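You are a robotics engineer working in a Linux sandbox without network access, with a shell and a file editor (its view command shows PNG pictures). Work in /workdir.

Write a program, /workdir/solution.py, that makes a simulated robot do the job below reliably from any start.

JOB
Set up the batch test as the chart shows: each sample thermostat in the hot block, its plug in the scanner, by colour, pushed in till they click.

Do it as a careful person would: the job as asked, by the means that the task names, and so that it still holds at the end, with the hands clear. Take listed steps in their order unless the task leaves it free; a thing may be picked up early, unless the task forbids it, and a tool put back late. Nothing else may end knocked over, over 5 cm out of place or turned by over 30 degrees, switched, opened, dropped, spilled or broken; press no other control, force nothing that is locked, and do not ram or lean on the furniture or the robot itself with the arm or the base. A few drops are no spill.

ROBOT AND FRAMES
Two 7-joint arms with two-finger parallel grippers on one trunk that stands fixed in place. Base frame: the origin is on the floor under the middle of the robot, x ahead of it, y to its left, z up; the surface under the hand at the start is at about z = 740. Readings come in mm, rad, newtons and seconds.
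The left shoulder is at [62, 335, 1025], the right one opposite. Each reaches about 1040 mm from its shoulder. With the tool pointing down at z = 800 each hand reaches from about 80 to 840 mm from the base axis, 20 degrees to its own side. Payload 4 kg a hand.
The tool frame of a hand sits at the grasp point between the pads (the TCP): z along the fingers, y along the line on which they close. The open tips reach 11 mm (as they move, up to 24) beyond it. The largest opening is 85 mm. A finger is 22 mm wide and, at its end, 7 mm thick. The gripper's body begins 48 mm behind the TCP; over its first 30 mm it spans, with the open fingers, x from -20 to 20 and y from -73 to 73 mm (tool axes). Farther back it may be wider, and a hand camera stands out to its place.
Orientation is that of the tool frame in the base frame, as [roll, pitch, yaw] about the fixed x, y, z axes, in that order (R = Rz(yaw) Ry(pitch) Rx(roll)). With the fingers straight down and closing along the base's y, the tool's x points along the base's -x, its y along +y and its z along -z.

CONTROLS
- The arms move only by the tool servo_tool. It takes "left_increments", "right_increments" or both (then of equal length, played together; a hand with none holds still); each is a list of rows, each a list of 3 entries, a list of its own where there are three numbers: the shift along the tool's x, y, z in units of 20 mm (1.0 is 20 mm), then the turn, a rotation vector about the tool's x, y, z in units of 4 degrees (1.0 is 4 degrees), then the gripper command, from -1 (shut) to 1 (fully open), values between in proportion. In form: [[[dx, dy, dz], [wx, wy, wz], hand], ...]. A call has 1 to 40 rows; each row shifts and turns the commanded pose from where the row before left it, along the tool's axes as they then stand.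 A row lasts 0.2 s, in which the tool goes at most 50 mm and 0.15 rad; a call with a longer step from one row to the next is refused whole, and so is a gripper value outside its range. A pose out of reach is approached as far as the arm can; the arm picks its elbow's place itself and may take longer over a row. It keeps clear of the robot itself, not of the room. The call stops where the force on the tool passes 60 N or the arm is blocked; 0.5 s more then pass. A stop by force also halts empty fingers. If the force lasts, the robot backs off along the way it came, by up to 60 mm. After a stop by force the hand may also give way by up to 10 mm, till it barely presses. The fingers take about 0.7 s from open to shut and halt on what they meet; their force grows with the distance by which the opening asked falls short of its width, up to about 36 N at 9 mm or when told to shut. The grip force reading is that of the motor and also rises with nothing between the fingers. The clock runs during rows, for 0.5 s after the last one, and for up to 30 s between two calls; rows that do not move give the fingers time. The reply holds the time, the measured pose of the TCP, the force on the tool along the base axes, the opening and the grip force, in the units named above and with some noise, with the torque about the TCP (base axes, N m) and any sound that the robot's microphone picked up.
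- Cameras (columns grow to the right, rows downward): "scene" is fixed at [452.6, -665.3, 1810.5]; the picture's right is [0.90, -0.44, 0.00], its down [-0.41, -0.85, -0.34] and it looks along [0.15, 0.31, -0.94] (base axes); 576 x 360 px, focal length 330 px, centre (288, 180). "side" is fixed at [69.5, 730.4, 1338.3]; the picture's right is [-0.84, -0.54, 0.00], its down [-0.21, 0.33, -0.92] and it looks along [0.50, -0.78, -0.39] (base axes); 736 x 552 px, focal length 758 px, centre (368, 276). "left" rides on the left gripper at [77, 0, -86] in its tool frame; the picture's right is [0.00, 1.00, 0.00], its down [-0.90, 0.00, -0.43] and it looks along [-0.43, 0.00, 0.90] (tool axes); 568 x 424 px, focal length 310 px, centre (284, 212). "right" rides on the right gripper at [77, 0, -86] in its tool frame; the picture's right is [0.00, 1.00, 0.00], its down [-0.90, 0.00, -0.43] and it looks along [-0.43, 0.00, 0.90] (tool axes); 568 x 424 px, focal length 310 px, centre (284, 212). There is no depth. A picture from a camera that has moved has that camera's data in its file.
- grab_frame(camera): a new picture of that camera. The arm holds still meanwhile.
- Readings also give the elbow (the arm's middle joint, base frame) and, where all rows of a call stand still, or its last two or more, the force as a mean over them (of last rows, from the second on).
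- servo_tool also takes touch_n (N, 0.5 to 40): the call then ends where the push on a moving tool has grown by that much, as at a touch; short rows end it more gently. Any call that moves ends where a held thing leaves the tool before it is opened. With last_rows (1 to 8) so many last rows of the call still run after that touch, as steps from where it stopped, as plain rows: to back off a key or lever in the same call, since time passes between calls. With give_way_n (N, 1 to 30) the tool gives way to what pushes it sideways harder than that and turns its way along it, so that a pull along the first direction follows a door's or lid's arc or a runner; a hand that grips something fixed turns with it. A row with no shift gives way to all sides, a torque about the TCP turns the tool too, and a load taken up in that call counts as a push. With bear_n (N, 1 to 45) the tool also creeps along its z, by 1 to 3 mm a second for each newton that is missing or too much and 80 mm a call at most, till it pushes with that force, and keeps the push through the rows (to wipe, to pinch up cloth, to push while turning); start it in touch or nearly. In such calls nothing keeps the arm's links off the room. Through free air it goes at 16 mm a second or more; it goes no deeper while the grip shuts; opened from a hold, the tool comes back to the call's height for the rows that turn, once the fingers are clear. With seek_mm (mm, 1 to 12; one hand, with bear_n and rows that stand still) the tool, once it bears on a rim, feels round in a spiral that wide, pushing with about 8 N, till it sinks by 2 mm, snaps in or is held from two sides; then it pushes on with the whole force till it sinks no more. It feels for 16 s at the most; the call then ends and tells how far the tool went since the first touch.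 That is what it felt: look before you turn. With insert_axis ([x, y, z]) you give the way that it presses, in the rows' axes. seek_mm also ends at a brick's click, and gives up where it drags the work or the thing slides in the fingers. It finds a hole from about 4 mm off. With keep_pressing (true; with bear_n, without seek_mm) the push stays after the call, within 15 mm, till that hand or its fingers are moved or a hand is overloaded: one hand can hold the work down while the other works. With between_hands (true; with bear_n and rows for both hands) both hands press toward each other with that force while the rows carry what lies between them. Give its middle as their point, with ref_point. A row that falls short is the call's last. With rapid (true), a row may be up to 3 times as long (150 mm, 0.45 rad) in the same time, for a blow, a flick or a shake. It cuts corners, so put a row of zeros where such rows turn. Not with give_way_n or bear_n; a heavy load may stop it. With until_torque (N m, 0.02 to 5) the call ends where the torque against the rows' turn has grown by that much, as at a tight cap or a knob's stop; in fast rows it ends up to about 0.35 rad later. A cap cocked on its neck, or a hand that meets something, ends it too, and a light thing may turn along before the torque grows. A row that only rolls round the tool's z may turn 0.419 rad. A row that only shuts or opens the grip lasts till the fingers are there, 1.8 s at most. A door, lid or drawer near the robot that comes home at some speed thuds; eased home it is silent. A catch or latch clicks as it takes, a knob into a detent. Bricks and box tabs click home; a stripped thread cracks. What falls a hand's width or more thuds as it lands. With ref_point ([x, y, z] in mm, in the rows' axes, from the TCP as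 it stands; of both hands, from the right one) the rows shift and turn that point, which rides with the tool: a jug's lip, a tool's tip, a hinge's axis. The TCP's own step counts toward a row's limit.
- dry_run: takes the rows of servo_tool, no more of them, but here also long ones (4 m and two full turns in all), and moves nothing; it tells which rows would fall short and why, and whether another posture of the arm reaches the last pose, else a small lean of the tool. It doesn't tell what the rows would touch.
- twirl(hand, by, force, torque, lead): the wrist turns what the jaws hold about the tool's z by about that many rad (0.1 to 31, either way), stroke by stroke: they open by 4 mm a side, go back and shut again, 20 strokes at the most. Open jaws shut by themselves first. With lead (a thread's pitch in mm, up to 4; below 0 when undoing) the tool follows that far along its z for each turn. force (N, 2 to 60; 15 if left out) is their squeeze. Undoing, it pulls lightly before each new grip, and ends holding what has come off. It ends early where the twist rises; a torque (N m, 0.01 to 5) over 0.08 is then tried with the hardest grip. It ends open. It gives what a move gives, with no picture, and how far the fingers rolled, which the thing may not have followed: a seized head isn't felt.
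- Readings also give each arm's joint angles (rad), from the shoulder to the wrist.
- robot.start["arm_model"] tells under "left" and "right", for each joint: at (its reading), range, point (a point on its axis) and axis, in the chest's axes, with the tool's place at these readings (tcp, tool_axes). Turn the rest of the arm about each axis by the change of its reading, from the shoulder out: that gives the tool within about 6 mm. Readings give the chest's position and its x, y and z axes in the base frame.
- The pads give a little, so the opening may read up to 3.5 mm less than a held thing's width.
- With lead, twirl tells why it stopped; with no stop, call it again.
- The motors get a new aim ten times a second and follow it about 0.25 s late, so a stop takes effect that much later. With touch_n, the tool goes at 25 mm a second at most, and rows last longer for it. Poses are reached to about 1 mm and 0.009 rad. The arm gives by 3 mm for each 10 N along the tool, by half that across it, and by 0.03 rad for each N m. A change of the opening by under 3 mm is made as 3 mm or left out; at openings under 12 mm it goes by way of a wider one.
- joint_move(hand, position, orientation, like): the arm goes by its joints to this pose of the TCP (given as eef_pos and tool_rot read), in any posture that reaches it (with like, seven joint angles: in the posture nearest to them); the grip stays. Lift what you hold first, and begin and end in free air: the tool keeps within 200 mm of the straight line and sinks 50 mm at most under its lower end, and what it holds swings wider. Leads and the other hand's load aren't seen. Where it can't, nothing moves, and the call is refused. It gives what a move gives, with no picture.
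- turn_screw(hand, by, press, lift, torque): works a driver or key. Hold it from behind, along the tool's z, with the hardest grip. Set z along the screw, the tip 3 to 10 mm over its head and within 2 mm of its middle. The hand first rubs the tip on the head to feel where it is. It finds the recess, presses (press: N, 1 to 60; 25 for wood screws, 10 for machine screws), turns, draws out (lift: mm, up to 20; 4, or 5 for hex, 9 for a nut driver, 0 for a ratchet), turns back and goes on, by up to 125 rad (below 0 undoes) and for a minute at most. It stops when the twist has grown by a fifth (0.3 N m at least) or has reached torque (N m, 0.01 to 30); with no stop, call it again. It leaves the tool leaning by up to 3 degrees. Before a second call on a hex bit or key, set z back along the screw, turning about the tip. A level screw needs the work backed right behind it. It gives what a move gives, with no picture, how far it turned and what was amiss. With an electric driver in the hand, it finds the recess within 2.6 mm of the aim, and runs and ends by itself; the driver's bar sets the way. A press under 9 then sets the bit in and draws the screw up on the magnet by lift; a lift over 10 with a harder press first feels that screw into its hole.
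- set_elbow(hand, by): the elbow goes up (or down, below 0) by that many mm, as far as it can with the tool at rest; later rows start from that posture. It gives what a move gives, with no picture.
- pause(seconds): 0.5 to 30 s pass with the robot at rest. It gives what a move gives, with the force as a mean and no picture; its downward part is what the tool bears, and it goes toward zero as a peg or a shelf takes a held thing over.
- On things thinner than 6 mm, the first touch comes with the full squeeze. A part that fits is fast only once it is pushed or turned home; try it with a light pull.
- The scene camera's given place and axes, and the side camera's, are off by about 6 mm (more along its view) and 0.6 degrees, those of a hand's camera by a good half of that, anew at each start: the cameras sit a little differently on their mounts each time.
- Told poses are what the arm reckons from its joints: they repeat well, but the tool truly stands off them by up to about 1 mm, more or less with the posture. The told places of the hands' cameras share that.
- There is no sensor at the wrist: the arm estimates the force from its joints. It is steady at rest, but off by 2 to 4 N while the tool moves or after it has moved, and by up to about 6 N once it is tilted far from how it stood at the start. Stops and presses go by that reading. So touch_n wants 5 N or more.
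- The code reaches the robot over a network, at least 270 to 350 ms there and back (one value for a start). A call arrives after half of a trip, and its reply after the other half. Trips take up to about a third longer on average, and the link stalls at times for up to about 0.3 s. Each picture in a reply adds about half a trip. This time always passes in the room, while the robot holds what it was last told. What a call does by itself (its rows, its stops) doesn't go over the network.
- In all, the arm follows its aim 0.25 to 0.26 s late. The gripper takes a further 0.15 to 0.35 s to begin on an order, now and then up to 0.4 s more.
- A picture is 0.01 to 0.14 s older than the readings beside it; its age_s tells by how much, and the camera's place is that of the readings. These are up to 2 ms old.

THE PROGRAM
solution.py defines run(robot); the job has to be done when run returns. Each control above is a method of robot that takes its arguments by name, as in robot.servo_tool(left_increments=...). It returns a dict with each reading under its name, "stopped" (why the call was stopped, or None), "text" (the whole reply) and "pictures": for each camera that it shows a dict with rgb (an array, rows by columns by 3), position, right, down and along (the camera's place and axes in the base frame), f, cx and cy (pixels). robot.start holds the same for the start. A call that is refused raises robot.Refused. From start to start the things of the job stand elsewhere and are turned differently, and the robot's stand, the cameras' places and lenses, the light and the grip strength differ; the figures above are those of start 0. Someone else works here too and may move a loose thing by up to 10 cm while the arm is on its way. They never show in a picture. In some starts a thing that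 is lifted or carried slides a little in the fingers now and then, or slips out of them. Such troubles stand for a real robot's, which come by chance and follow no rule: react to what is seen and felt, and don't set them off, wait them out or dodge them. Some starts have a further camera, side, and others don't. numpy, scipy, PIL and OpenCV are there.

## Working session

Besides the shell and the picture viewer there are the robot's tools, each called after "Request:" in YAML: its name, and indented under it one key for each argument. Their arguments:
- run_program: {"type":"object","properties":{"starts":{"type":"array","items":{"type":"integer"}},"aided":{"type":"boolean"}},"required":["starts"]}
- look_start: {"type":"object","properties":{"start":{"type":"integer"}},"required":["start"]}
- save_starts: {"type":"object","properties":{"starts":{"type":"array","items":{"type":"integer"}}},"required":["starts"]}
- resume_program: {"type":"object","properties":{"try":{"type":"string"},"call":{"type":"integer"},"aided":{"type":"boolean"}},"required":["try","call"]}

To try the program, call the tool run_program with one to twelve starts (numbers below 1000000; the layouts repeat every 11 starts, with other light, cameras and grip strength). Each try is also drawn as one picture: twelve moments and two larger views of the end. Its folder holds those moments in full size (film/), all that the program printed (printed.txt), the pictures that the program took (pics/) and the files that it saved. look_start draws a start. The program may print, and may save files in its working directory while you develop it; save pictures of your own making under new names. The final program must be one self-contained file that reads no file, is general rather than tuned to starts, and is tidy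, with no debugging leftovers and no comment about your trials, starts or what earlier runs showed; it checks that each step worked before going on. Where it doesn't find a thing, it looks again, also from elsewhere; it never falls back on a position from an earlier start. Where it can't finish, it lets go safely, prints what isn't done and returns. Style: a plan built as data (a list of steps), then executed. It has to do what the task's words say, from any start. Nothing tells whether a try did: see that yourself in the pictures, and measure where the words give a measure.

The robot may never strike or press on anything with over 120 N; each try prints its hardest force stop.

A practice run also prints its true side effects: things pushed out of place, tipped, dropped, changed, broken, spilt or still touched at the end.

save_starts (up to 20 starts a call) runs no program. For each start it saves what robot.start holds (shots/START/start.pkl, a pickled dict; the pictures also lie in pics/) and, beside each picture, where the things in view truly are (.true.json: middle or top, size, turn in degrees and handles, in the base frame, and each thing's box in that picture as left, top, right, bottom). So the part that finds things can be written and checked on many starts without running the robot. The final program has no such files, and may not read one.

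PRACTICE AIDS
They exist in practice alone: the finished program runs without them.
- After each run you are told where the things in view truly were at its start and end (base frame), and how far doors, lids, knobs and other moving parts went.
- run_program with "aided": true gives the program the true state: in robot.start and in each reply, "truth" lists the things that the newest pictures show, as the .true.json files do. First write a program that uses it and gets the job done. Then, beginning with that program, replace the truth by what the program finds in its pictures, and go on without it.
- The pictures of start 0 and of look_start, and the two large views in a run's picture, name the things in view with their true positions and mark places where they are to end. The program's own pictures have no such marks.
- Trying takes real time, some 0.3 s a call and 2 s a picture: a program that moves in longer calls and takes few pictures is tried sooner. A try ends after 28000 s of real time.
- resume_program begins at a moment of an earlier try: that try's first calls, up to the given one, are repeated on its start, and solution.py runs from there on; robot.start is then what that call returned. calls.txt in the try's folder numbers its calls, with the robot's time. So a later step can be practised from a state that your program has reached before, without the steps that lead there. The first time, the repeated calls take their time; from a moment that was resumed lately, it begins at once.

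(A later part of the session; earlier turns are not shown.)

Request:
run_program:
  starts: [77,78,79,80,81,82,83,84,85,86,87]

```text
start 77: the program ran to its end; ended at 817 s after 427 calls; force stops 0; side effects: none; picture: runs/036_start77/film.png
truly, at the start (base frame, mm): red test lead middle [530.0, 29.0, 741.0]; red sample thermostat middle [646.0, 3.0, 745.0], turned -113.0 degrees; red test plug middle [627.0, -36.0, 745.0], turned -113.0 degrees; orange test lead middle [686.0, -289.0, 742.0]; orange sample thermostat middle [691.0, -63.0, 745.0], turned -1.0 degrees; orange test plug middle [679.0, -515.0, 745.0], turned 178.0 degrees; yellow test lead middle [705.0, -2.0, 742.0]; yellow sample thermostat middle [819.0, 13.0, 745.0], turned -93.0 degrees; yellow test plug middle [815.0, -30.0, 745.0], turned -93.0 degrees; green test lead middle [597.0, -808.0, 742.0]; green sample thermostat middle [674.0, -718.0, 745.0], turned -51.0 degrees; green test plug middle [700.0, -754.0, 745.0], turned -52.0 degrees; blue test lead middle [584.0, -337.0, 742.0]; blue sample thermostat middle [569.0, -111.0, 745.0], turned 4.0 degrees; blue test plug middle [599.0, -562.0, 745.0], turned -176.0 degrees; white test lead middle [564.0, -648.0, 742.0]
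truly, at the end (base frame, mm): red test lead middle [659.0, -241.0, 765.0]; red sample thermostat middle [720.0, -90.0, 785.0], turned -89.0 degrees; red test plug middle [718.0, -380.0, 785.0], turned -90.0 degrees; orange test lead middle [673.0, -276.0, 753.0]; orange sample thermostat middle [720.0, -132.0, 785.0], turned -90.0 degrees; orange test plug middle [718.0, -418.0, 785.0], turned -90.0 degrees; yellow test lead middle [663.0, -322.0, 767.0]; yellow sample thermostat middle [720.0, -174.0, 785.0], turned -89.0 degrees; yellow test plug middle [718.0, -456.0, 785.0], turned -90.0 degrees; green test lead middle [638.0, -361.0, 760.0]; green sample thermostat middle [720.0, -216.0, 785.0], turned -90.0 degrees; green test plug middle [718.0, -494.0, 785.0], turned -90.0 degrees; blue test lead middle [634.0, -377.0, 754.0]; blue sample thermostat middle [720.0, -258.0, 785.0], turned -90.0 degrees; blue test plug middle [718.0, -532.0, 785.0], turned -90.0 degrees; white test lead middle [644.0, -436.0, 757.0]
All twelve ends are plugged in.

start 78: the program ran to its end; ended at 911 s after 448 calls; force stops 0; side effects: none; picture: runs/036_start78/film.png
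truly, at the start (base frame, mm): red test lead middle [515.0, 223.0, 740.0]; red sample thermostat middle [633.0, 240.0, 745.0], turned -92.0 degrees; red test plug middle [629.0, 197.0, 745.0], turned -92.0 degrees; orange test lead middle [688.0, -82.0, 742.0]; orange sample thermostat middle [681.0, 144.0, 745.0], turned 2.0 degrees; orange test plug middle [694.0, -307.0, 745.0], turned -178.0 degrees; yellow test lead middle [559.0, 350.0, 742.0]; yellow sample thermostat middle [673.0, 361.0, 745.0], turned -95.0 degrees; yellow test plug middle [667.0, 317.0, 745.0], turned -95.0 degrees; green test lead middle [646.0, -565.0, 742.0]; green sample thermostat middle [723.0, -475.0, 745.0], turned -51.0 degrees; green test plug middle [749.0, -510.0, 745.0], turned -51.0 degrees; blue test lead middle [591.0, -74.0, 742.0]; blue sample thermostat middle [625.0, 150.0, 745.0], turned -9.0 degrees; blue test plug middle [556.0, -297.0, 745.0], turned 171.0 degrees; white test lead middle [665.0, -428.0, 742.0]
truly, at the end (base frame, mm): red test lead middle [644.0, 15.0, 757.0]; red sample thermostat middle [720.0, 160.0, 785.0], turned -90.0 degrees; red test plug middle [718.0, -130.0, 785.0], turned -90.0 degrees; orange test lead middle [653.0, -49.0, 753.0]; orange sample thermostat middle [720.0, 118.0, 785.0], turned -91.0 degrees; orange test plug middle [718.0, -168.0, 785.0], turned -90.0 degrees; yellow test lead middle [659.0, -68.0, 766.0]; yellow sample thermostat middle [720.0, 76.0, 785.0], turned -90.0 degrees; yellow test plug middle [717.0, -206.0, 786.0], turned -89.0 degrees; green test lead middle [663.0, -102.0, 764.0]; green sample thermostat middle [720.0, 34.0, 785.0], turned -90.0 degrees; green test plug middle [718.0, -244.0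, 785.0], turned -90.0 degrees; blue test lead middle [635.0, -126.0, 753.0]; blue sample thermostat middle [720.0, -8.0, 785.0], turned -91.0 degrees; blue test plug middle [717.0, -282.0, 785.0], turned -90.0 degrees; white test lead middle [661.0, -183.0, 763.0]
All twelve ends are plugged in.

start 79: the program ran to its end; ended at 835 s after 462 calls; force stops 0; side effects: none; picture: runs/036_start79/film.png
truly, at the start (base frame, mm): red test lead middle [589.0, -193.0, 742.0]; red sample thermostat middle [686.0, -262.0, 745.0], turned -136.0 degrees; red test plug middle [652.0, -291.0, 745.0], turned -136.0 degrees; orange test lead middle [402.0, -517.0, 742.0]; orange sample thermostat middle [582.0, -381.0, 745.0], turned -53.0 degrees; orange test plug middle [221.0, -653.0, 745.0], turned 127.0 degrees; yellow test lead middle [700.0, -199.0, 742.0]; yellow sample thermostat middle [762.0, -285.0, 745.0], turned -139.0 degrees; yellow test plug middle [727.0, -312.0, 745.0], turned -139.0 degrees; green test lead middle [47.0, -772.0, 742.0]; green sample thermostat middle [166.0, -774.0, 745.0], turned -101.0 degrees; green test plug middle [155.0, -816.0, 745.0], turned -102.0 degrees; blue test lead middle [387.0, -401.0, 742.0]; blue sample thermostat middle [520.0, -218.0, 745.0], turned -36.0 degrees; blue test plug middle [254.0, -583.0, 745.0], turned 144.0 degrees; white test lead middle [247.0, -796.0, 742.0]
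truly, at the end (base frame, mm): red test lead middle [518.0, -428.0, 766.0]; red sample thermostat middle [658.0, -361.0, 785.0], turned -134.0 degrees; red test plug middle [451.0, -564.0, 785.0], turned -135.0 degrees; orange test lead middle [489.0, -472.0, 754.0]; orange sample thermostat middle [627.0, -390.0, 785.0], turned -134.0 degrees; orange test plug middle [424.0, -591.0, 785.0], turned -135.0 degrees; yellow test lead middle [466.0, -490.0, 766.0]; yellow sample thermostat middle [598.0, -420.0, 785.0], turned -134.0 degrees; yellow test plug middle [397.0, -618.0, 785.0], turned -135.0 degrees; green test lead middle [436.0, -509.0, 769.0]; green sample thermostat middle [569.0, -450.0, 785.0], turned -135.0 degrees; green test plug middle [370.0, -645.0, 785.0], turned -135.0 degrees; blue test lead middle [396.0, -503.0, 753.0]; blue sample thermostat middle [539.0, -479.0, 785.0], turned -135.0 degrees; blue test plug middle [343.0, -671.0, 785.0], turned -135.0 degrees; white test lead middle [380.0, -570.0, 763.0]
All twelve ends are plugged in.

start 80: the program ran to its end; ended at 1054 s after 534 calls; force stops 0; side effects: none; picture: runs/036_start80/film.png
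truly, at the start (base frame, mm): red test lead middle [802.0, -247.0, 742.0]; red sample thermostat middle [892.0, -329.0, 745.0], turned -153.0 degrees; red test plug middle [852.0, -347.0, 745.0], turned -153.0 degrees; orange test lead middle [491.0, -441.0, 742.0]; orange sample thermostat middle [648.0, -279.0, 745.0], turned -44.0 degrees; orange test plug middle [333.0, -603.0, 745.0], turned 136.0 degrees; yellow test lead middle [765.0, -139.0, 742.0]; yellow sample thermostat middle [843.0, -223.0, 745.0], turned -148.0 degrees; yellow test plug middle [805.0, -245.0, 745.0], turned -148.0 degrees; green test lead middle [208.0, -795.0, 742.0]; green sample thermostat middle [321.0, -832.0, 745.0], turned -118.0 degrees; green test plug middle [298.0, -869.0, 745.0], turned -118.0 degrees; blue test lead middle [435.0, -386.0, 742.0]; blue sample thermostat middle [610.0, -242.0, 745.0], turned -50.0 degrees; blue test plug middle [261.0, -529.0, 745.0], turned 129.0 degrees; white test lead middle [287.0, -652.0, 742.0]
truly, at the end (base frame, mm): red test lead middle [587.0, -353.0, 774.0]; red sample thermostat middle [727.0, -289.0, 785.0], turned -133.0 degrees; red test plug middle [522.0, -493.0, 785.0], turned -135.0 degrees; orange test lead middle [555.0, -396.0, 754.0]; orange sample thermostat middle [699.0, -319.0, 785.0], turned -135.0 degrees; orange test plug middle [495.0, -520.0, 785.0], turned -135.0 degrees; yellow test lead middle [519.0, -397.0, 758.0]; yellow sample thermostat middle [669.0, -349.0, 785.0], turned -135.0 degrees; yellow test plug middle [468.0, -547.0, 785.0], turned -135.0 degrees; green test lead middle [499.0, -432.0, 764.0]; green sample thermostat middle [639.0, -379.0, 785.0], turned -137.0 degrees; green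 test plug middle [441.0, -574.0, 785.0], turned -135.0 degrees; blue test lead middle [456.0, -434.0, 752.0]; blue sample thermostat middle [610.0, -408.0, 785.0], turned -135.0 degrees; blue test plug middle [414.0, -601.0, 785.0], turned -135.0 degrees; white test lead middle [450.0, -495.0, 764.0]
All twelve ends are plugged in.

start 81: the program ran to its end; ended at 1519 s after 808 calls; force stops 0; side effects: none; picture: runs/036_start81/film.png
truly, at the start (base frame, mm): red test lead middle [732.0, 305.0, 742.0]; red sample thermostat middle [830.0, 346.0, 745.0], turned -58.0 degrees; red test plug middle [852.0, 308.0, 745.0], turned -58.0 degrees; orange test lead middle [645.0, 6.0, 742.0]; orange sample thermostat middle [634.0, 228.0, 745.0], turned 0.0 degrees; orange test plug middle [660.0, -217.0, 745.0], turned -177.0 degrees; yellow test lead middle [624.0, 479.0, 742.0]; yellow sample thermostat middle [739.0, 477.0, 745.0], turned -102.0 degrees; yellow test plug middle [728.0, 435.0, 745.0], turned -102.0 degrees; green test lead middle [595.0, -422.0, 742.0]; green sample thermostat middle [706.0, -382.0, 745.0], turned -81.0 degrees; green test plug middle [711.0, -425.0, 745.0], turned -81.0 degrees; blue test lead middle [639.0, 7.0, 742.0]; blue sample thermostat middle [684.0, 229.0, 745.0], turned -12.0 degrees; blue test plug middle [591.0, -213.0, 745.0], turned 168.0 degrees; white test lead middle [663.0, -303.0, 742.0]
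truly, at the end (base frame, mm): red test lead middle [667.0, 112.0, 760.0]; red sample thermostat middle [720.0, 259.0, 785.0], turned -90.0 degrees; red test plug middle [718.0, -30.0, 785.0], turned -90.0 degrees; orange test lead middle [668.0, 51.0, 756.0]; orange sample thermostat middle [720.0, 218.0, 785.0], turned -90.0 degrees; orange test plug middle [718.0, -68.0, 785.0], turned -90.0 degrees; yellow test lead middle [664.0, 35.0, 764.0]; yellow sample thermostat middle [720.0, 176.0, 785.0], turned -90.0 degrees; yellow test plug middle [718.0, -106.0, 785.0], turned -90.0 degrees; green test lead middle [660.0, -2.0, 761.0]; green sample thermostat middle [720.0, 134.0, 785.0], turned -90.0 degrees; green test plug middle [718.0, -144.0, 785.0], turned -90.0 degrees; blue test lead middle [663.0, -14.0, 753.0]; blue sample thermostat middle [720.0, 92.0, 785.0], turned -90.0 degrees; blue test plug middle [718.0, -182.0, 785.0], turned -90.0 degrees; white test lead middle [644.0, -79.0, 755.0]
plug_in blue thermostat: it does not go home
plug_in blue thermostat: it does not go home
INSPECT blue thermostat -2.0
All twelve ends are plugged in.

start 82: the program ran to its end; ended at 1380 s after 754 calls; force stops 0; side effects: none; picture: runs/036_start82/film.png
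truly, at the start (base frame, mm): red test lead middle [539.0, -195.0, 740.0]; red sample thermostat middle [643.0, -251.0, 746.0], turned -129.0 degrees; red test plug middle [615.0, -284.0, 745.0], turned -129.0 degrees; orange test lead middle [403.0, -466.0, 742.0]; orange sample thermostat middle [560.0, -304.0, 745.0], turned -44.0 degrees; orange test plug middle [246.0, -629.0, 745.0], turned 136.0 degrees; yellow test lead middle [723.0, -300.0, 742.0]; yellow sample thermostat middle [828.0, -347.0, 745.0], turned -125.0 degrees; yellow test plug middle [801.0, -382.0, 745.0], turned -125.0 degrees; green test lead middle [229.0, -821.0, 742.0]; green sample thermostat middle [318.0, -899.0, 745.0], turned -142.0 degrees; green test plug middle [282.0, -924.0, 745.0], turned -142.0 degrees; blue test lead middle [360.0, -446.0, 742.0]; blue sample thermostat middle [507.0, -273.0, 745.0], turned -40.0 degrees; blue test plug middle [214.0, -618.0, 745.0], turned 140.0 degrees; white test lead middle [185.0, -646.0, 742.0]
truly, at the end (base frame, mm): red test lead middle [499.0, -409.0, 757.0]; red sample thermostat middle [658.0, -360.0, 785.0], turned -135.0 degrees; red test plug middle [451.0, -564.0, 785.0], turned -135.0 degrees; orange test lead middle [464.0, -458.0, 754.0]; orange sample thermostat middle [628.0, -390.0, 785.0], turned -136.0 degrees; orange test plug middle [424.0, -591.0, 785.0], turned -135.0 degrees; yellow test lead middle [456.0, -481.0, 771.0]; yellow sample thermostat middle [598.0, -420.0, 785.0], turned -136.0 degrees; yellow test plug middle [397.0, -618.0, 785.0], turned -135.0 degrees; green test lead middle [424.0, -504.0, 768.0]; green sample thermostat middle [568.0, -450.0, 785.0], turned -134.0 degrees; green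 test plug middle [370.0, -645.0, 785.0], turned -135.0 degrees; blue test lead middle [373.0, -522.0, 753.0]; blue sample thermostat middle [539.0, -479.0, 785.0], turned -135.0 degrees; blue test plug middle [343.0, -672.0, 785.0], turned -135.0 degrees; white test lead middle [354.0, -557.0, 760.0]
plug_in green plug: it does not go home
plug_in green plug: it does not go home
plug_in green plug: it does not go home
plug_in green plug: it did not stay in its socket
All twelve ends are plugged in.

start 83: the program ran to its end; ended at 864 s after 419 calls; force stops 0; side effects: none; picture: runs/036_start83/film.png
truly, at the start (base frame, mm): red test lead middle [714.0, 287.0, 742.0]; red sample thermostat middle [808.0, 359.0, 745.0], turned -64.0 degrees; red test plug middle [826.0, 319.0, 745.0], turned -64.0 degrees; orange test lead middle [627.0, -80.0, 742.0]; orange sample thermostat middle [618.0, 146.0, 745.0], turned 2.0 degrees; orange test plug middle [636.0, -305.0, 745.0], turned -178.0 degrees; yellow test lead middle [642.0, 267.0, 742.0]; yellow sample thermostat middle [725.0, 347.0, 745.0], turned -57.0 degrees; yellow test plug middle [747.0, 309.0, 745.0], turned -57.0 degrees; green test lead middle [672.0, -429.0, 742.0]; green sample thermostat middle [787.0, -408.0, 745.0], turned -125.0 degrees; green test plug middle [760.0, -443.0, 745.0], turned -125.0 degrees; blue test lead middle [556.0, -74.0, 742.0]; blue sample thermostat middle [569.0, 152.0, 745.0], turned -3.0 degrees; blue test plug middle [544.0, -299.0, 745.0], turned 177.0 degrees; white test lead middle [624.0, -359.0, 742.0]
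truly, at the end (base frame, mm): red test lead middle [671.0, 65.0, 766.0]; red sample thermostat middle [720.0, 209.0, 785.0], turned -89.0 degrees; red test plug middle [718.0, -80.0, 785.0], turned -90.0 degrees; orange test lead middle [673.0, 12.0, 754.0]; orange sample thermostat middle [720.0, 168.0, 785.0], turned -90.0 degrees; orange test plug middle [718.0, -118.0, 785.0], turned -90.0 degrees; yellow test lead middle [671.0, -19.0, 760.0]; yellow sample thermostat middle [720.0, 126.0, 785.0], turned -90.0 degrees; yellow test plug middle [717.0, -156.0, 785.0], turned -90.0 degrees; green test lead middle [658.0, -56.0, 763.0]; green sample thermostat middle [720.0, 84.0, 785.0], turned -90.0 degrees; green test plug middle [718.0, -194.0, 785.0], turned -90.0 degrees; blue test lead middle [628.0, -87.0, 753.0]; blue sample thermostat middle [720.0, 42.0, 785.0], turned -90.0 degrees; blue test plug middle [718.0, -232.0, 785.0], turned -90.0 degrees; white test lead middle [663.0, -132.0, 763.0]
All twelve ends are plugged in.

start 84: the program ran to its end; ended at 917 s after 488 calls; force stops 0; side effects: none; picture: runs/036_start84/film.png
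truly, at the start (base frame, mm): red test lead middle [583.0, 283.0, 749.0]; red sample thermostat middle [672.0, 303.0, 745.0], turned -76.0 degrees; red test plug middle [681.0, 260.0, 745.0], turned -76.0 degrees; orange test lead middle [609.0, -53.0, 742.0]; orange sample thermostat middle [611.0, 173.0, 745.0], turned 0.0 degrees; orange test plug middle [607.0, -278.0, 745.0], turned 179.0 degrees; yellow test lead middle [500.0, 254.0, 737.0]; yellow sample thermostat middle [608.0, 292.0, 745.0], turned -81.0 degrees; yellow test plug middle [612.0, 248.0, 745.0], turned -81.0 degrees; green test lead middle [769.0, -347.0, 742.0]; green sample thermostat middle [883.0, -378.0, 745.0], turned -116.0 degrees; green test plug middle [862.0, -416.0, 745.0], turned -116.0 degrees; blue test lead middle [540.0, -70.0, 742.0]; blue sample thermostat middle [555.0, 156.0, 745.0], turned -4.0 degrees; blue test plug middle [524.0, -295.0, 745.0], turned 176.0 degrees; white test lead middle [663.0, -459.0, 742.0]
truly, at the end (base frame, mm): red test lead middle [657.0, 66.0, 757.0]; red sample thermostat middle [720.0, 209.0, 785.0], turned -90.0 degrees; red test plug middle [718.0, -80.0, 785.0], turned -90.0 degrees; orange test lead middle [671.0, 21.0, 755.0]; orange sample thermostat middle [719.0, 168.0, 785.0], turned -90.0 degrees; orange test plug middle [717.0, -118.0, 785.0], turned -90.0 degrees; yellow test lead middle [663.0, -18.0, 762.0]; yellow sample thermostat middle [720.0, 125.0, 785.0], turned -90.0 degrees; yellow test plug middle [718.0, -156.0, 785.0], turned -90.0 degrees; green test lead middle [667.0, -61.0, 761.0]; green sample thermostat middle [720.0, 84.0, 785.0], turned -90.0 degrees; green test plug middle [718.0, -194.0,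 785.0], turned -90.0 degrees; blue test lead middle [628.0, -88.0, 752.0]; blue sample thermostat middle [720.0, 42.0, 785.0], turned -90.0 degrees; blue test plug middle [718.0, -232.0, 785.0], turned -90.0 degrees; white test lead middle [659.0, -132.0, 764.0]
All twelve ends are plugged in.

start 85: the program ran to its end; ended at 1317 s after 712 calls; force stops 0; side effects: none; picture: runs/036_start85/film.png
truly, at the start (base frame, mm): red test lead middle [741.0, -212.0, 742.0]; red sample thermostat middle [842.0, -258.0, 745.0], turned -110.0 degrees; red test plug middle [825.0, -298.0, 745.0], turned -110.0 degrees; orange test lead middle [484.0, -419.0, 742.0]; orange sample thermostat middle [652.0, -271.0, 745.0], turned -46.0 degrees; orange test plug middle [330.0, -584.0, 745.0], turned 132.0 degrees; yellow test lead middle [946.0, -138.0, 742.0]; yellow sample thermostat middle [982.0, -247.0, 745.0], turned -172.0 degrees; yellow test plug middle [939.0, -251.0, 745.0], turned -172.0 degrees; green test lead middle [160.0, -622.0, 742.0]; green sample thermostat middle [258.0, -689.0, 745.0], turned -135.0 degrees; green test plug middle [226.0, -718.0, 745.0], turned -135.0 degrees; blue test lead middle [533.0, -371.0, 742.0]; blue sample thermostat middle [659.0, -185.0, 745.0], turned -35.0 degrees; blue test plug middle [408.0, -557.0, 745.0], turned 146.0 degrees; white test lead middle [275.0, -582.0, 742.0]
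truly, at the end (base frame, mm): red test lead middle [571.0, -342.0, 756.0]; red sample thermostat middle [728.0, -290.0, 785.0], turned -135.0 degrees; red test plug middle [521.0, -493.0, 785.0], turned -135.0 degrees; orange test lead middle [538.0, -392.0, 756.0]; orange sample thermostat middle [699.0, -319.0, 785.0], turned -135.0 degrees; orange test plug middle [495.0, -520.0, 785.0], turned -135.0 degrees; yellow test lead middle [525.0, -411.0, 770.0]; yellow sample thermostat middle [669.0, -349.0, 785.0], turned -135.0 degrees; yellow test plug middle [468.0, -547.0, 785.0], turned -135.0 degrees; green test lead middle [507.0, -438.0, 773.0]; green sample thermostat middle [639.0, -379.0, 785.0], turned -135.0 degrees; green test plug middle [441.0, -574.0, 785.0], turned -135.0 degrees; blue test lead middle [467.0, -432.0, 753.0]; blue sample thermostat middle [610.0, -409.0, 785.0], turned -135.0 degrees; blue test plug middle [414.0, -601.0, 785.0], turned -135.0 degrees; white test lead middle [450.0, -495.0, 768.0]
plug_in white thermostat: moving it to a better place: stopped in row 9 (right hand): the force on the tool ch
INSPECT white plug -2.25
All twelve ends are plugged in.

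start 86: the program ran to its end; ended at 776 s after 424 calls; force stops 0; side effects: none; picture: runs/036_start86/film.png
truly, at the start (base frame, mm): red test lead middle [665.0, 351.0, 742.0]; red sample thermostat middle [783.0, 366.0, 745.0], turned -93.0 degrees; red test plug middle [778.0, 322.0, 745.0], turned -93.0 degrees; orange test lead middle [653.0, 62.0, 742.0]; orange sample thermostat middle [654.0, 288.0, 745.0], turned 0.0 degrees; orange test plug middle [651.0, -164.0, 745.0], turned 180.0 degrees; yellow test lead middle [578.0, 397.0, 742.0]; yellow sample thermostat middle [659.0, 479.0, 745.0], turned -56.0 degrees; yellow test plug middle [682.0, 441.0, 745.0], turned -56.0 degrees; green test lead middle [536.0, -381.0, 742.0]; green sample thermostat middle [655.0, -382.0, 745.0], turned -100.0 degrees; green test plug middle [643.0, -425.0, 745.0], turned -99.0 degrees; blue test lead middle [578.0, 14.0, 742.0]; blue sample thermostat middle [573.0, 240.0, 745.0], turned 1.0 degrees; blue test plug middle [582.0, -211.0, 745.0], turned -179.0 degrees; white test lead middle [526.0, -338.0, 742.0]
truly, at the end (base frame, mm): red test lead middle [665.0, 114.0, 767.0]; red sample thermostat middle [720.0, 260.0, 785.0], turned -91.0 degrees; red test plug middle [717.0, -30.0, 785.0], turned -90.0 degrees; orange test lead middle [635.0, 66.0, 753.0]; orange sample thermostat middle [720.0, 218.0, 785.0], turned -90.0 degrees; orange test plug middle [718.0, -68.0, 785.0], turned -90.0 degrees; yellow test lead middle [659.0, 34.0, 766.0]; yellow sample thermostat middle [720.0, 176.0, 785.0], turned -90.0 degrees; yellow test plug middle [718.0, -106.0, 785.0], turned -90.0 degrees; green test lead middle [658.0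, -3.0, 764.0]; green sample thermostat middle [720.0, 134.0, 785.0], turned -90.0 degrees; green test plug middle [718.0, -144.0, 785.0], turned -90.0 degrees; blue test lead middle [634.0, -28.0, 754.0]; blue sample thermostat middle [720.0, 92.0, 785.0], turned -92.0 degrees; blue test plug middle [717.0, -182.0, 785.0], turned -90.0 degrees; white test lead middle [642.0, -90.0, 758.0]
All twelve ends are plugged in.

start 87: the program ran to its end; ended at 901 s after 443 calls; force stops 0; side effects: none; picture: runs/036_start87/film.png
truly, at the start (base frame, mm): red test lead middle [757.0, 309.0, 742.0]; red sample thermostat middle [875.0, 324.0, 745.0], turned -93.0 degrees; red test plug middle [870.0, 280.0, 745.0], turned -94.0 degrees; orange test lead middle [618.0, -9.0, 742.0]; orange sample thermostat middle [611.0, 217.0, 745.0], turned 2.0 degrees; orange test plug middle [626.0, -235.0, 745.0], turned -178.0 degrees; yellow test lead middle [605.0, 427.0, 742.0]; yellow sample thermostat middle [720.0, 425.0, 745.0], turned -102.0 degrees; yellow test plug middle [709.0, 383.0, 745.0], turned -102.0 degrees; green test lead middle [570.0, -379.0, 742.0]; green sample thermostat middle [679.0, -425.0, 745.0], turned -124.0 degrees; green test plug middle [653.0, -461.0, 745.0], turned -124.0 degrees; blue test lead middle [593.0, -85.0, 742.0]; blue sample thermostat middle [577.0, 141.0, 745.0], turned 4.0 degrees; blue test plug middle [609.0, -310.0, 745.0], turned -176.0 degrees; white test lead middle [666.0, -309.0, 742.0]
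truly, at the end (base frame, mm): red test lead middle [669.0, 66.0, 767.0]; red sample thermostat middle [720.0, 209.0, 785.0], turned -90.0 degrees; red test plug middle [718.0, -80.0, 785.0], turned -90.0 degrees; orange test lead middle [641.0, 12.0, 753.0]; orange sample thermostat middle [720.0, 168.0, 785.0], turned -90.0 degrees; orange test plug middle [718.0, -118.0, 785.0], turned -90.0 degrees; yellow test lead middle [662.0, -18.0, 764.0]; yellow sample thermostat middle [720.0, 125.0, 785.0], turned -90.0 degrees; yellow test plug middle [717.0, -156.0, 785.0], turned -90.0 degrees; green test lead middle [665.0, -53.0, 763.0]; green sample thermostat middle [720.0, 84.0, 785.0], turned -91.0 degrees; green test plug middle [718.0, -194.0, 785.0], turned -90.0 degrees; blue test lead middle [628.0, -87.0, 753.0]; blue sample thermostat middle [720.0, 42.0, 785.0], turned -90.0 degrees; blue test plug middle [717.0, -232.0, 785.0], turned -90.0 degrees; white test lead middle [669.0, -138.0, 765.0]
All twelve ends are plugged in.
```

```bash
cd /workdir && for s in 81 82 85; do echo "== $s"; grep -h "in hand\|rim \|depths\|^plug_in\|snap\|pop\|INSP\|take_home (" runs/036_start$s/dev.txt | grep -v picture | sed "s/np.float64//g; s/.*push_from_behind.*snap.*/ [behind snap]/; s/.*insert.*snap.*/ [snap]/; s/.*servo_tool.* pop/ [POP]/; s/\[ *-\?[0-9].*//; s/depths [a-z]* //; s/^  ('\(.\)[a-z]*', '\(.\)[a-z]*') plan \(.\).*tilt \([0-9]*\).*/@\1\2 \3 t\4/; s/'\(.\)[a-z]*': /\1/g; s/[(){}]//g" | tr '\n' ' ' | sed 's/@/\n/g; s/  */ /g' | awk 'length>12' | cut -c1-420; done
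```

```text
== 81
bp r t20 in hand 0.0 0.0 13.1 [snap] b-0.75 
bt r t35 in hand 2.4 6.0 18.4 b-6.25 b-6.25 b-6.0 b-6.0 b-5.25 b-5.25 plug_in blue thermostat: it does not go home b-5.25 b-5.25 b-5.0 b-4.75 b-4.25 b-4.25 plug_in blue thermostat: it does not go home b-4.25 b-4.25 b-3.75 b-3.5 [behind snap] b-2.25 b-2.25 
op r t20 in hand 0.0 0.0 13.1 [snap] o-0.5 
ot l t20 in hand 0.0 0.0 17.9 [snap] o0.0 
rt l t20 in hand 0.0 0.0 17.9 [snap] r-0.75 
rp l t20 in hand 0.0 0.0 12.8 [snap] r-0.25 
wp r t20 in hand 0.0 0.0 12.8 [snap] w0.5 
wt r t20 in hand 0.0 0.0 17.9 [snap] w0.25 
gp r t20 in hand 0.0 0.0 12.8 [snap] g-0.75 
gt r t20 in hand 0.5 0.0 17.9 [snap] g-0.25 
yt l t20 in hand -0.5 0.0 17.9 [snap] y-0.25 
yp l t20 in hand 0.0 0.0 12.8 [snap] y-0.5 r-0.5, o-0.25, y-0.25, g-0.5, b-2.0, w-0.25 INSPECT blue thermostat -2.0 r-0.75, o-0.5, y-0.5, g-0.25, b-1.0, w0.25 b-2.25 b-1.75 b-1.0 r-0.5, o-0.5, y-0.25, g-0.5, b-1.0, w-0.25 r-0.75, o-0.5, y-0.25, g0.25, b-0.75, w0.25 
== 82
op r t20 in hand 0.0 0.0 12.7 [snap] o0.0 
ot r t20 in hand -1.0 2.0 17.9 [snap] o-0.75 
bt r t20 in hand 0.0 0.0 17.9 rim 0 0.3 [snap] b-0.75 
bp r t15 in hand 0.0 0.0 13.3 [snap] b0.5 
rp r t20 in hand 0.0 0.0 12.7 [snap] r-0.25 
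rt r t20 in hand -1.0 0.0 17.9 [snap] r0.0 
wt r t15 in hand 0.0 0.0 17.9 [snap] w-0.25 
wp r t15 in hand 0.0 0.0 13.3 [snap] w0.5 
yt r t20 in hand 1.0 2.0 17.9 rim 0 0.3 rim 0 2.3 [snap] y-0.25 
yp r t15 in hand 0.0 0.0 12.7 [snap] y-0.25 
gp r t20 in hand 0.0 0.0 12.7 g-5.5 g-5.5 g-6.25 g-6.25 g-5.75 g-5.75 plug_in green plug: it does not go home g-5.75 g-6.0 g-5.75 g-6.0 g-6.0 g-5.75 plug_in green plug: it does not go home g-5.5 g-6.0 g-6.0 g-6.0 g-5.75 g-6.0 plug_in green plug: it does not go home 
gt r t20 in hand 0.0 0.0 17.9 [snap] g-1.0 r-0.25, o-0.5, y-0.75, g-0.75, b-0.5, w-0.25 r0.0, o-0.25, y0.0, gNone, b0.25, w0.25 gNone gNone plug_in green plug: it did not stay in its socket 
gp r t15 in hand 0.0 0.0 13.3 [snap] g0.25 r0.0, o-0.5, y-0.75, g-0.75, b-0.5, w-0.5 r0.0, o-0.25, y-0.25, g0.5, b0.25, w0.25 
== 85
op r t20 in hand 0.0 0.0 13.2 [snap] o-0.25 
ot r t20 in hand 0.0 0.0 17.9 [snap] o-0.25 
bt r t20 in hand 0.0 0.0 17.9 [snap] b-0.25 
bp r t15 in hand 2.0 0.0 12.9 [snap] b0.5 
wp r t15 in hand 0.0 0.0 12.9 w-3.25 w-3.25 w-2.75 w-2.5 w-2.25 w-2.25 plug_in white thermostat: moving it to a better place: stopped in row 9 right hand: the force on the tool changed by as much as was asked; the commanded pose now lies on the row's line, as far along as the tool got 
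wt r t15 in hand 0.0 0.0 17.9 w-3.25 w-3.0 [behind snap] w-0.25 
rt r t15 in hand -1.0 0.0 17.9 [snap] r-0.25 
rp r t20 in hand 0.0 0.0 12.9 [snap] r-0.25 
gp r t15 in hand 0.0 0.0 12.9 [snap] g0.5 
gt r t15 in hand 0.0 0.0 17.9 [snap] g-0.5 
yt r t25 in hand 0.0 0.0 17.9 rim 0 0.3 rim 0 2.3 y-2.5 y-2.25 [behind snap] y0.0 
yp r t20 in hand 0.0 0.0 12.9 [snap] y0.0 r-0.25, o-0.25, y-0.25, g-0.25, b-0.25, w0.0 r-0.5, o-0.25, y-0.25, g0.5, b-0.5, w-2.25 INSPECT white plug -2.25 w-2.25 w-2.25 w-2.25 w-2.0 [behind snap] w-0.25 r-0.25, o-0.5, y0.0, g-0.25, b-0.5, w0.0 r-0.5, o-0.25, y-0.25, g0.0, b-0.5, w0.0 
```

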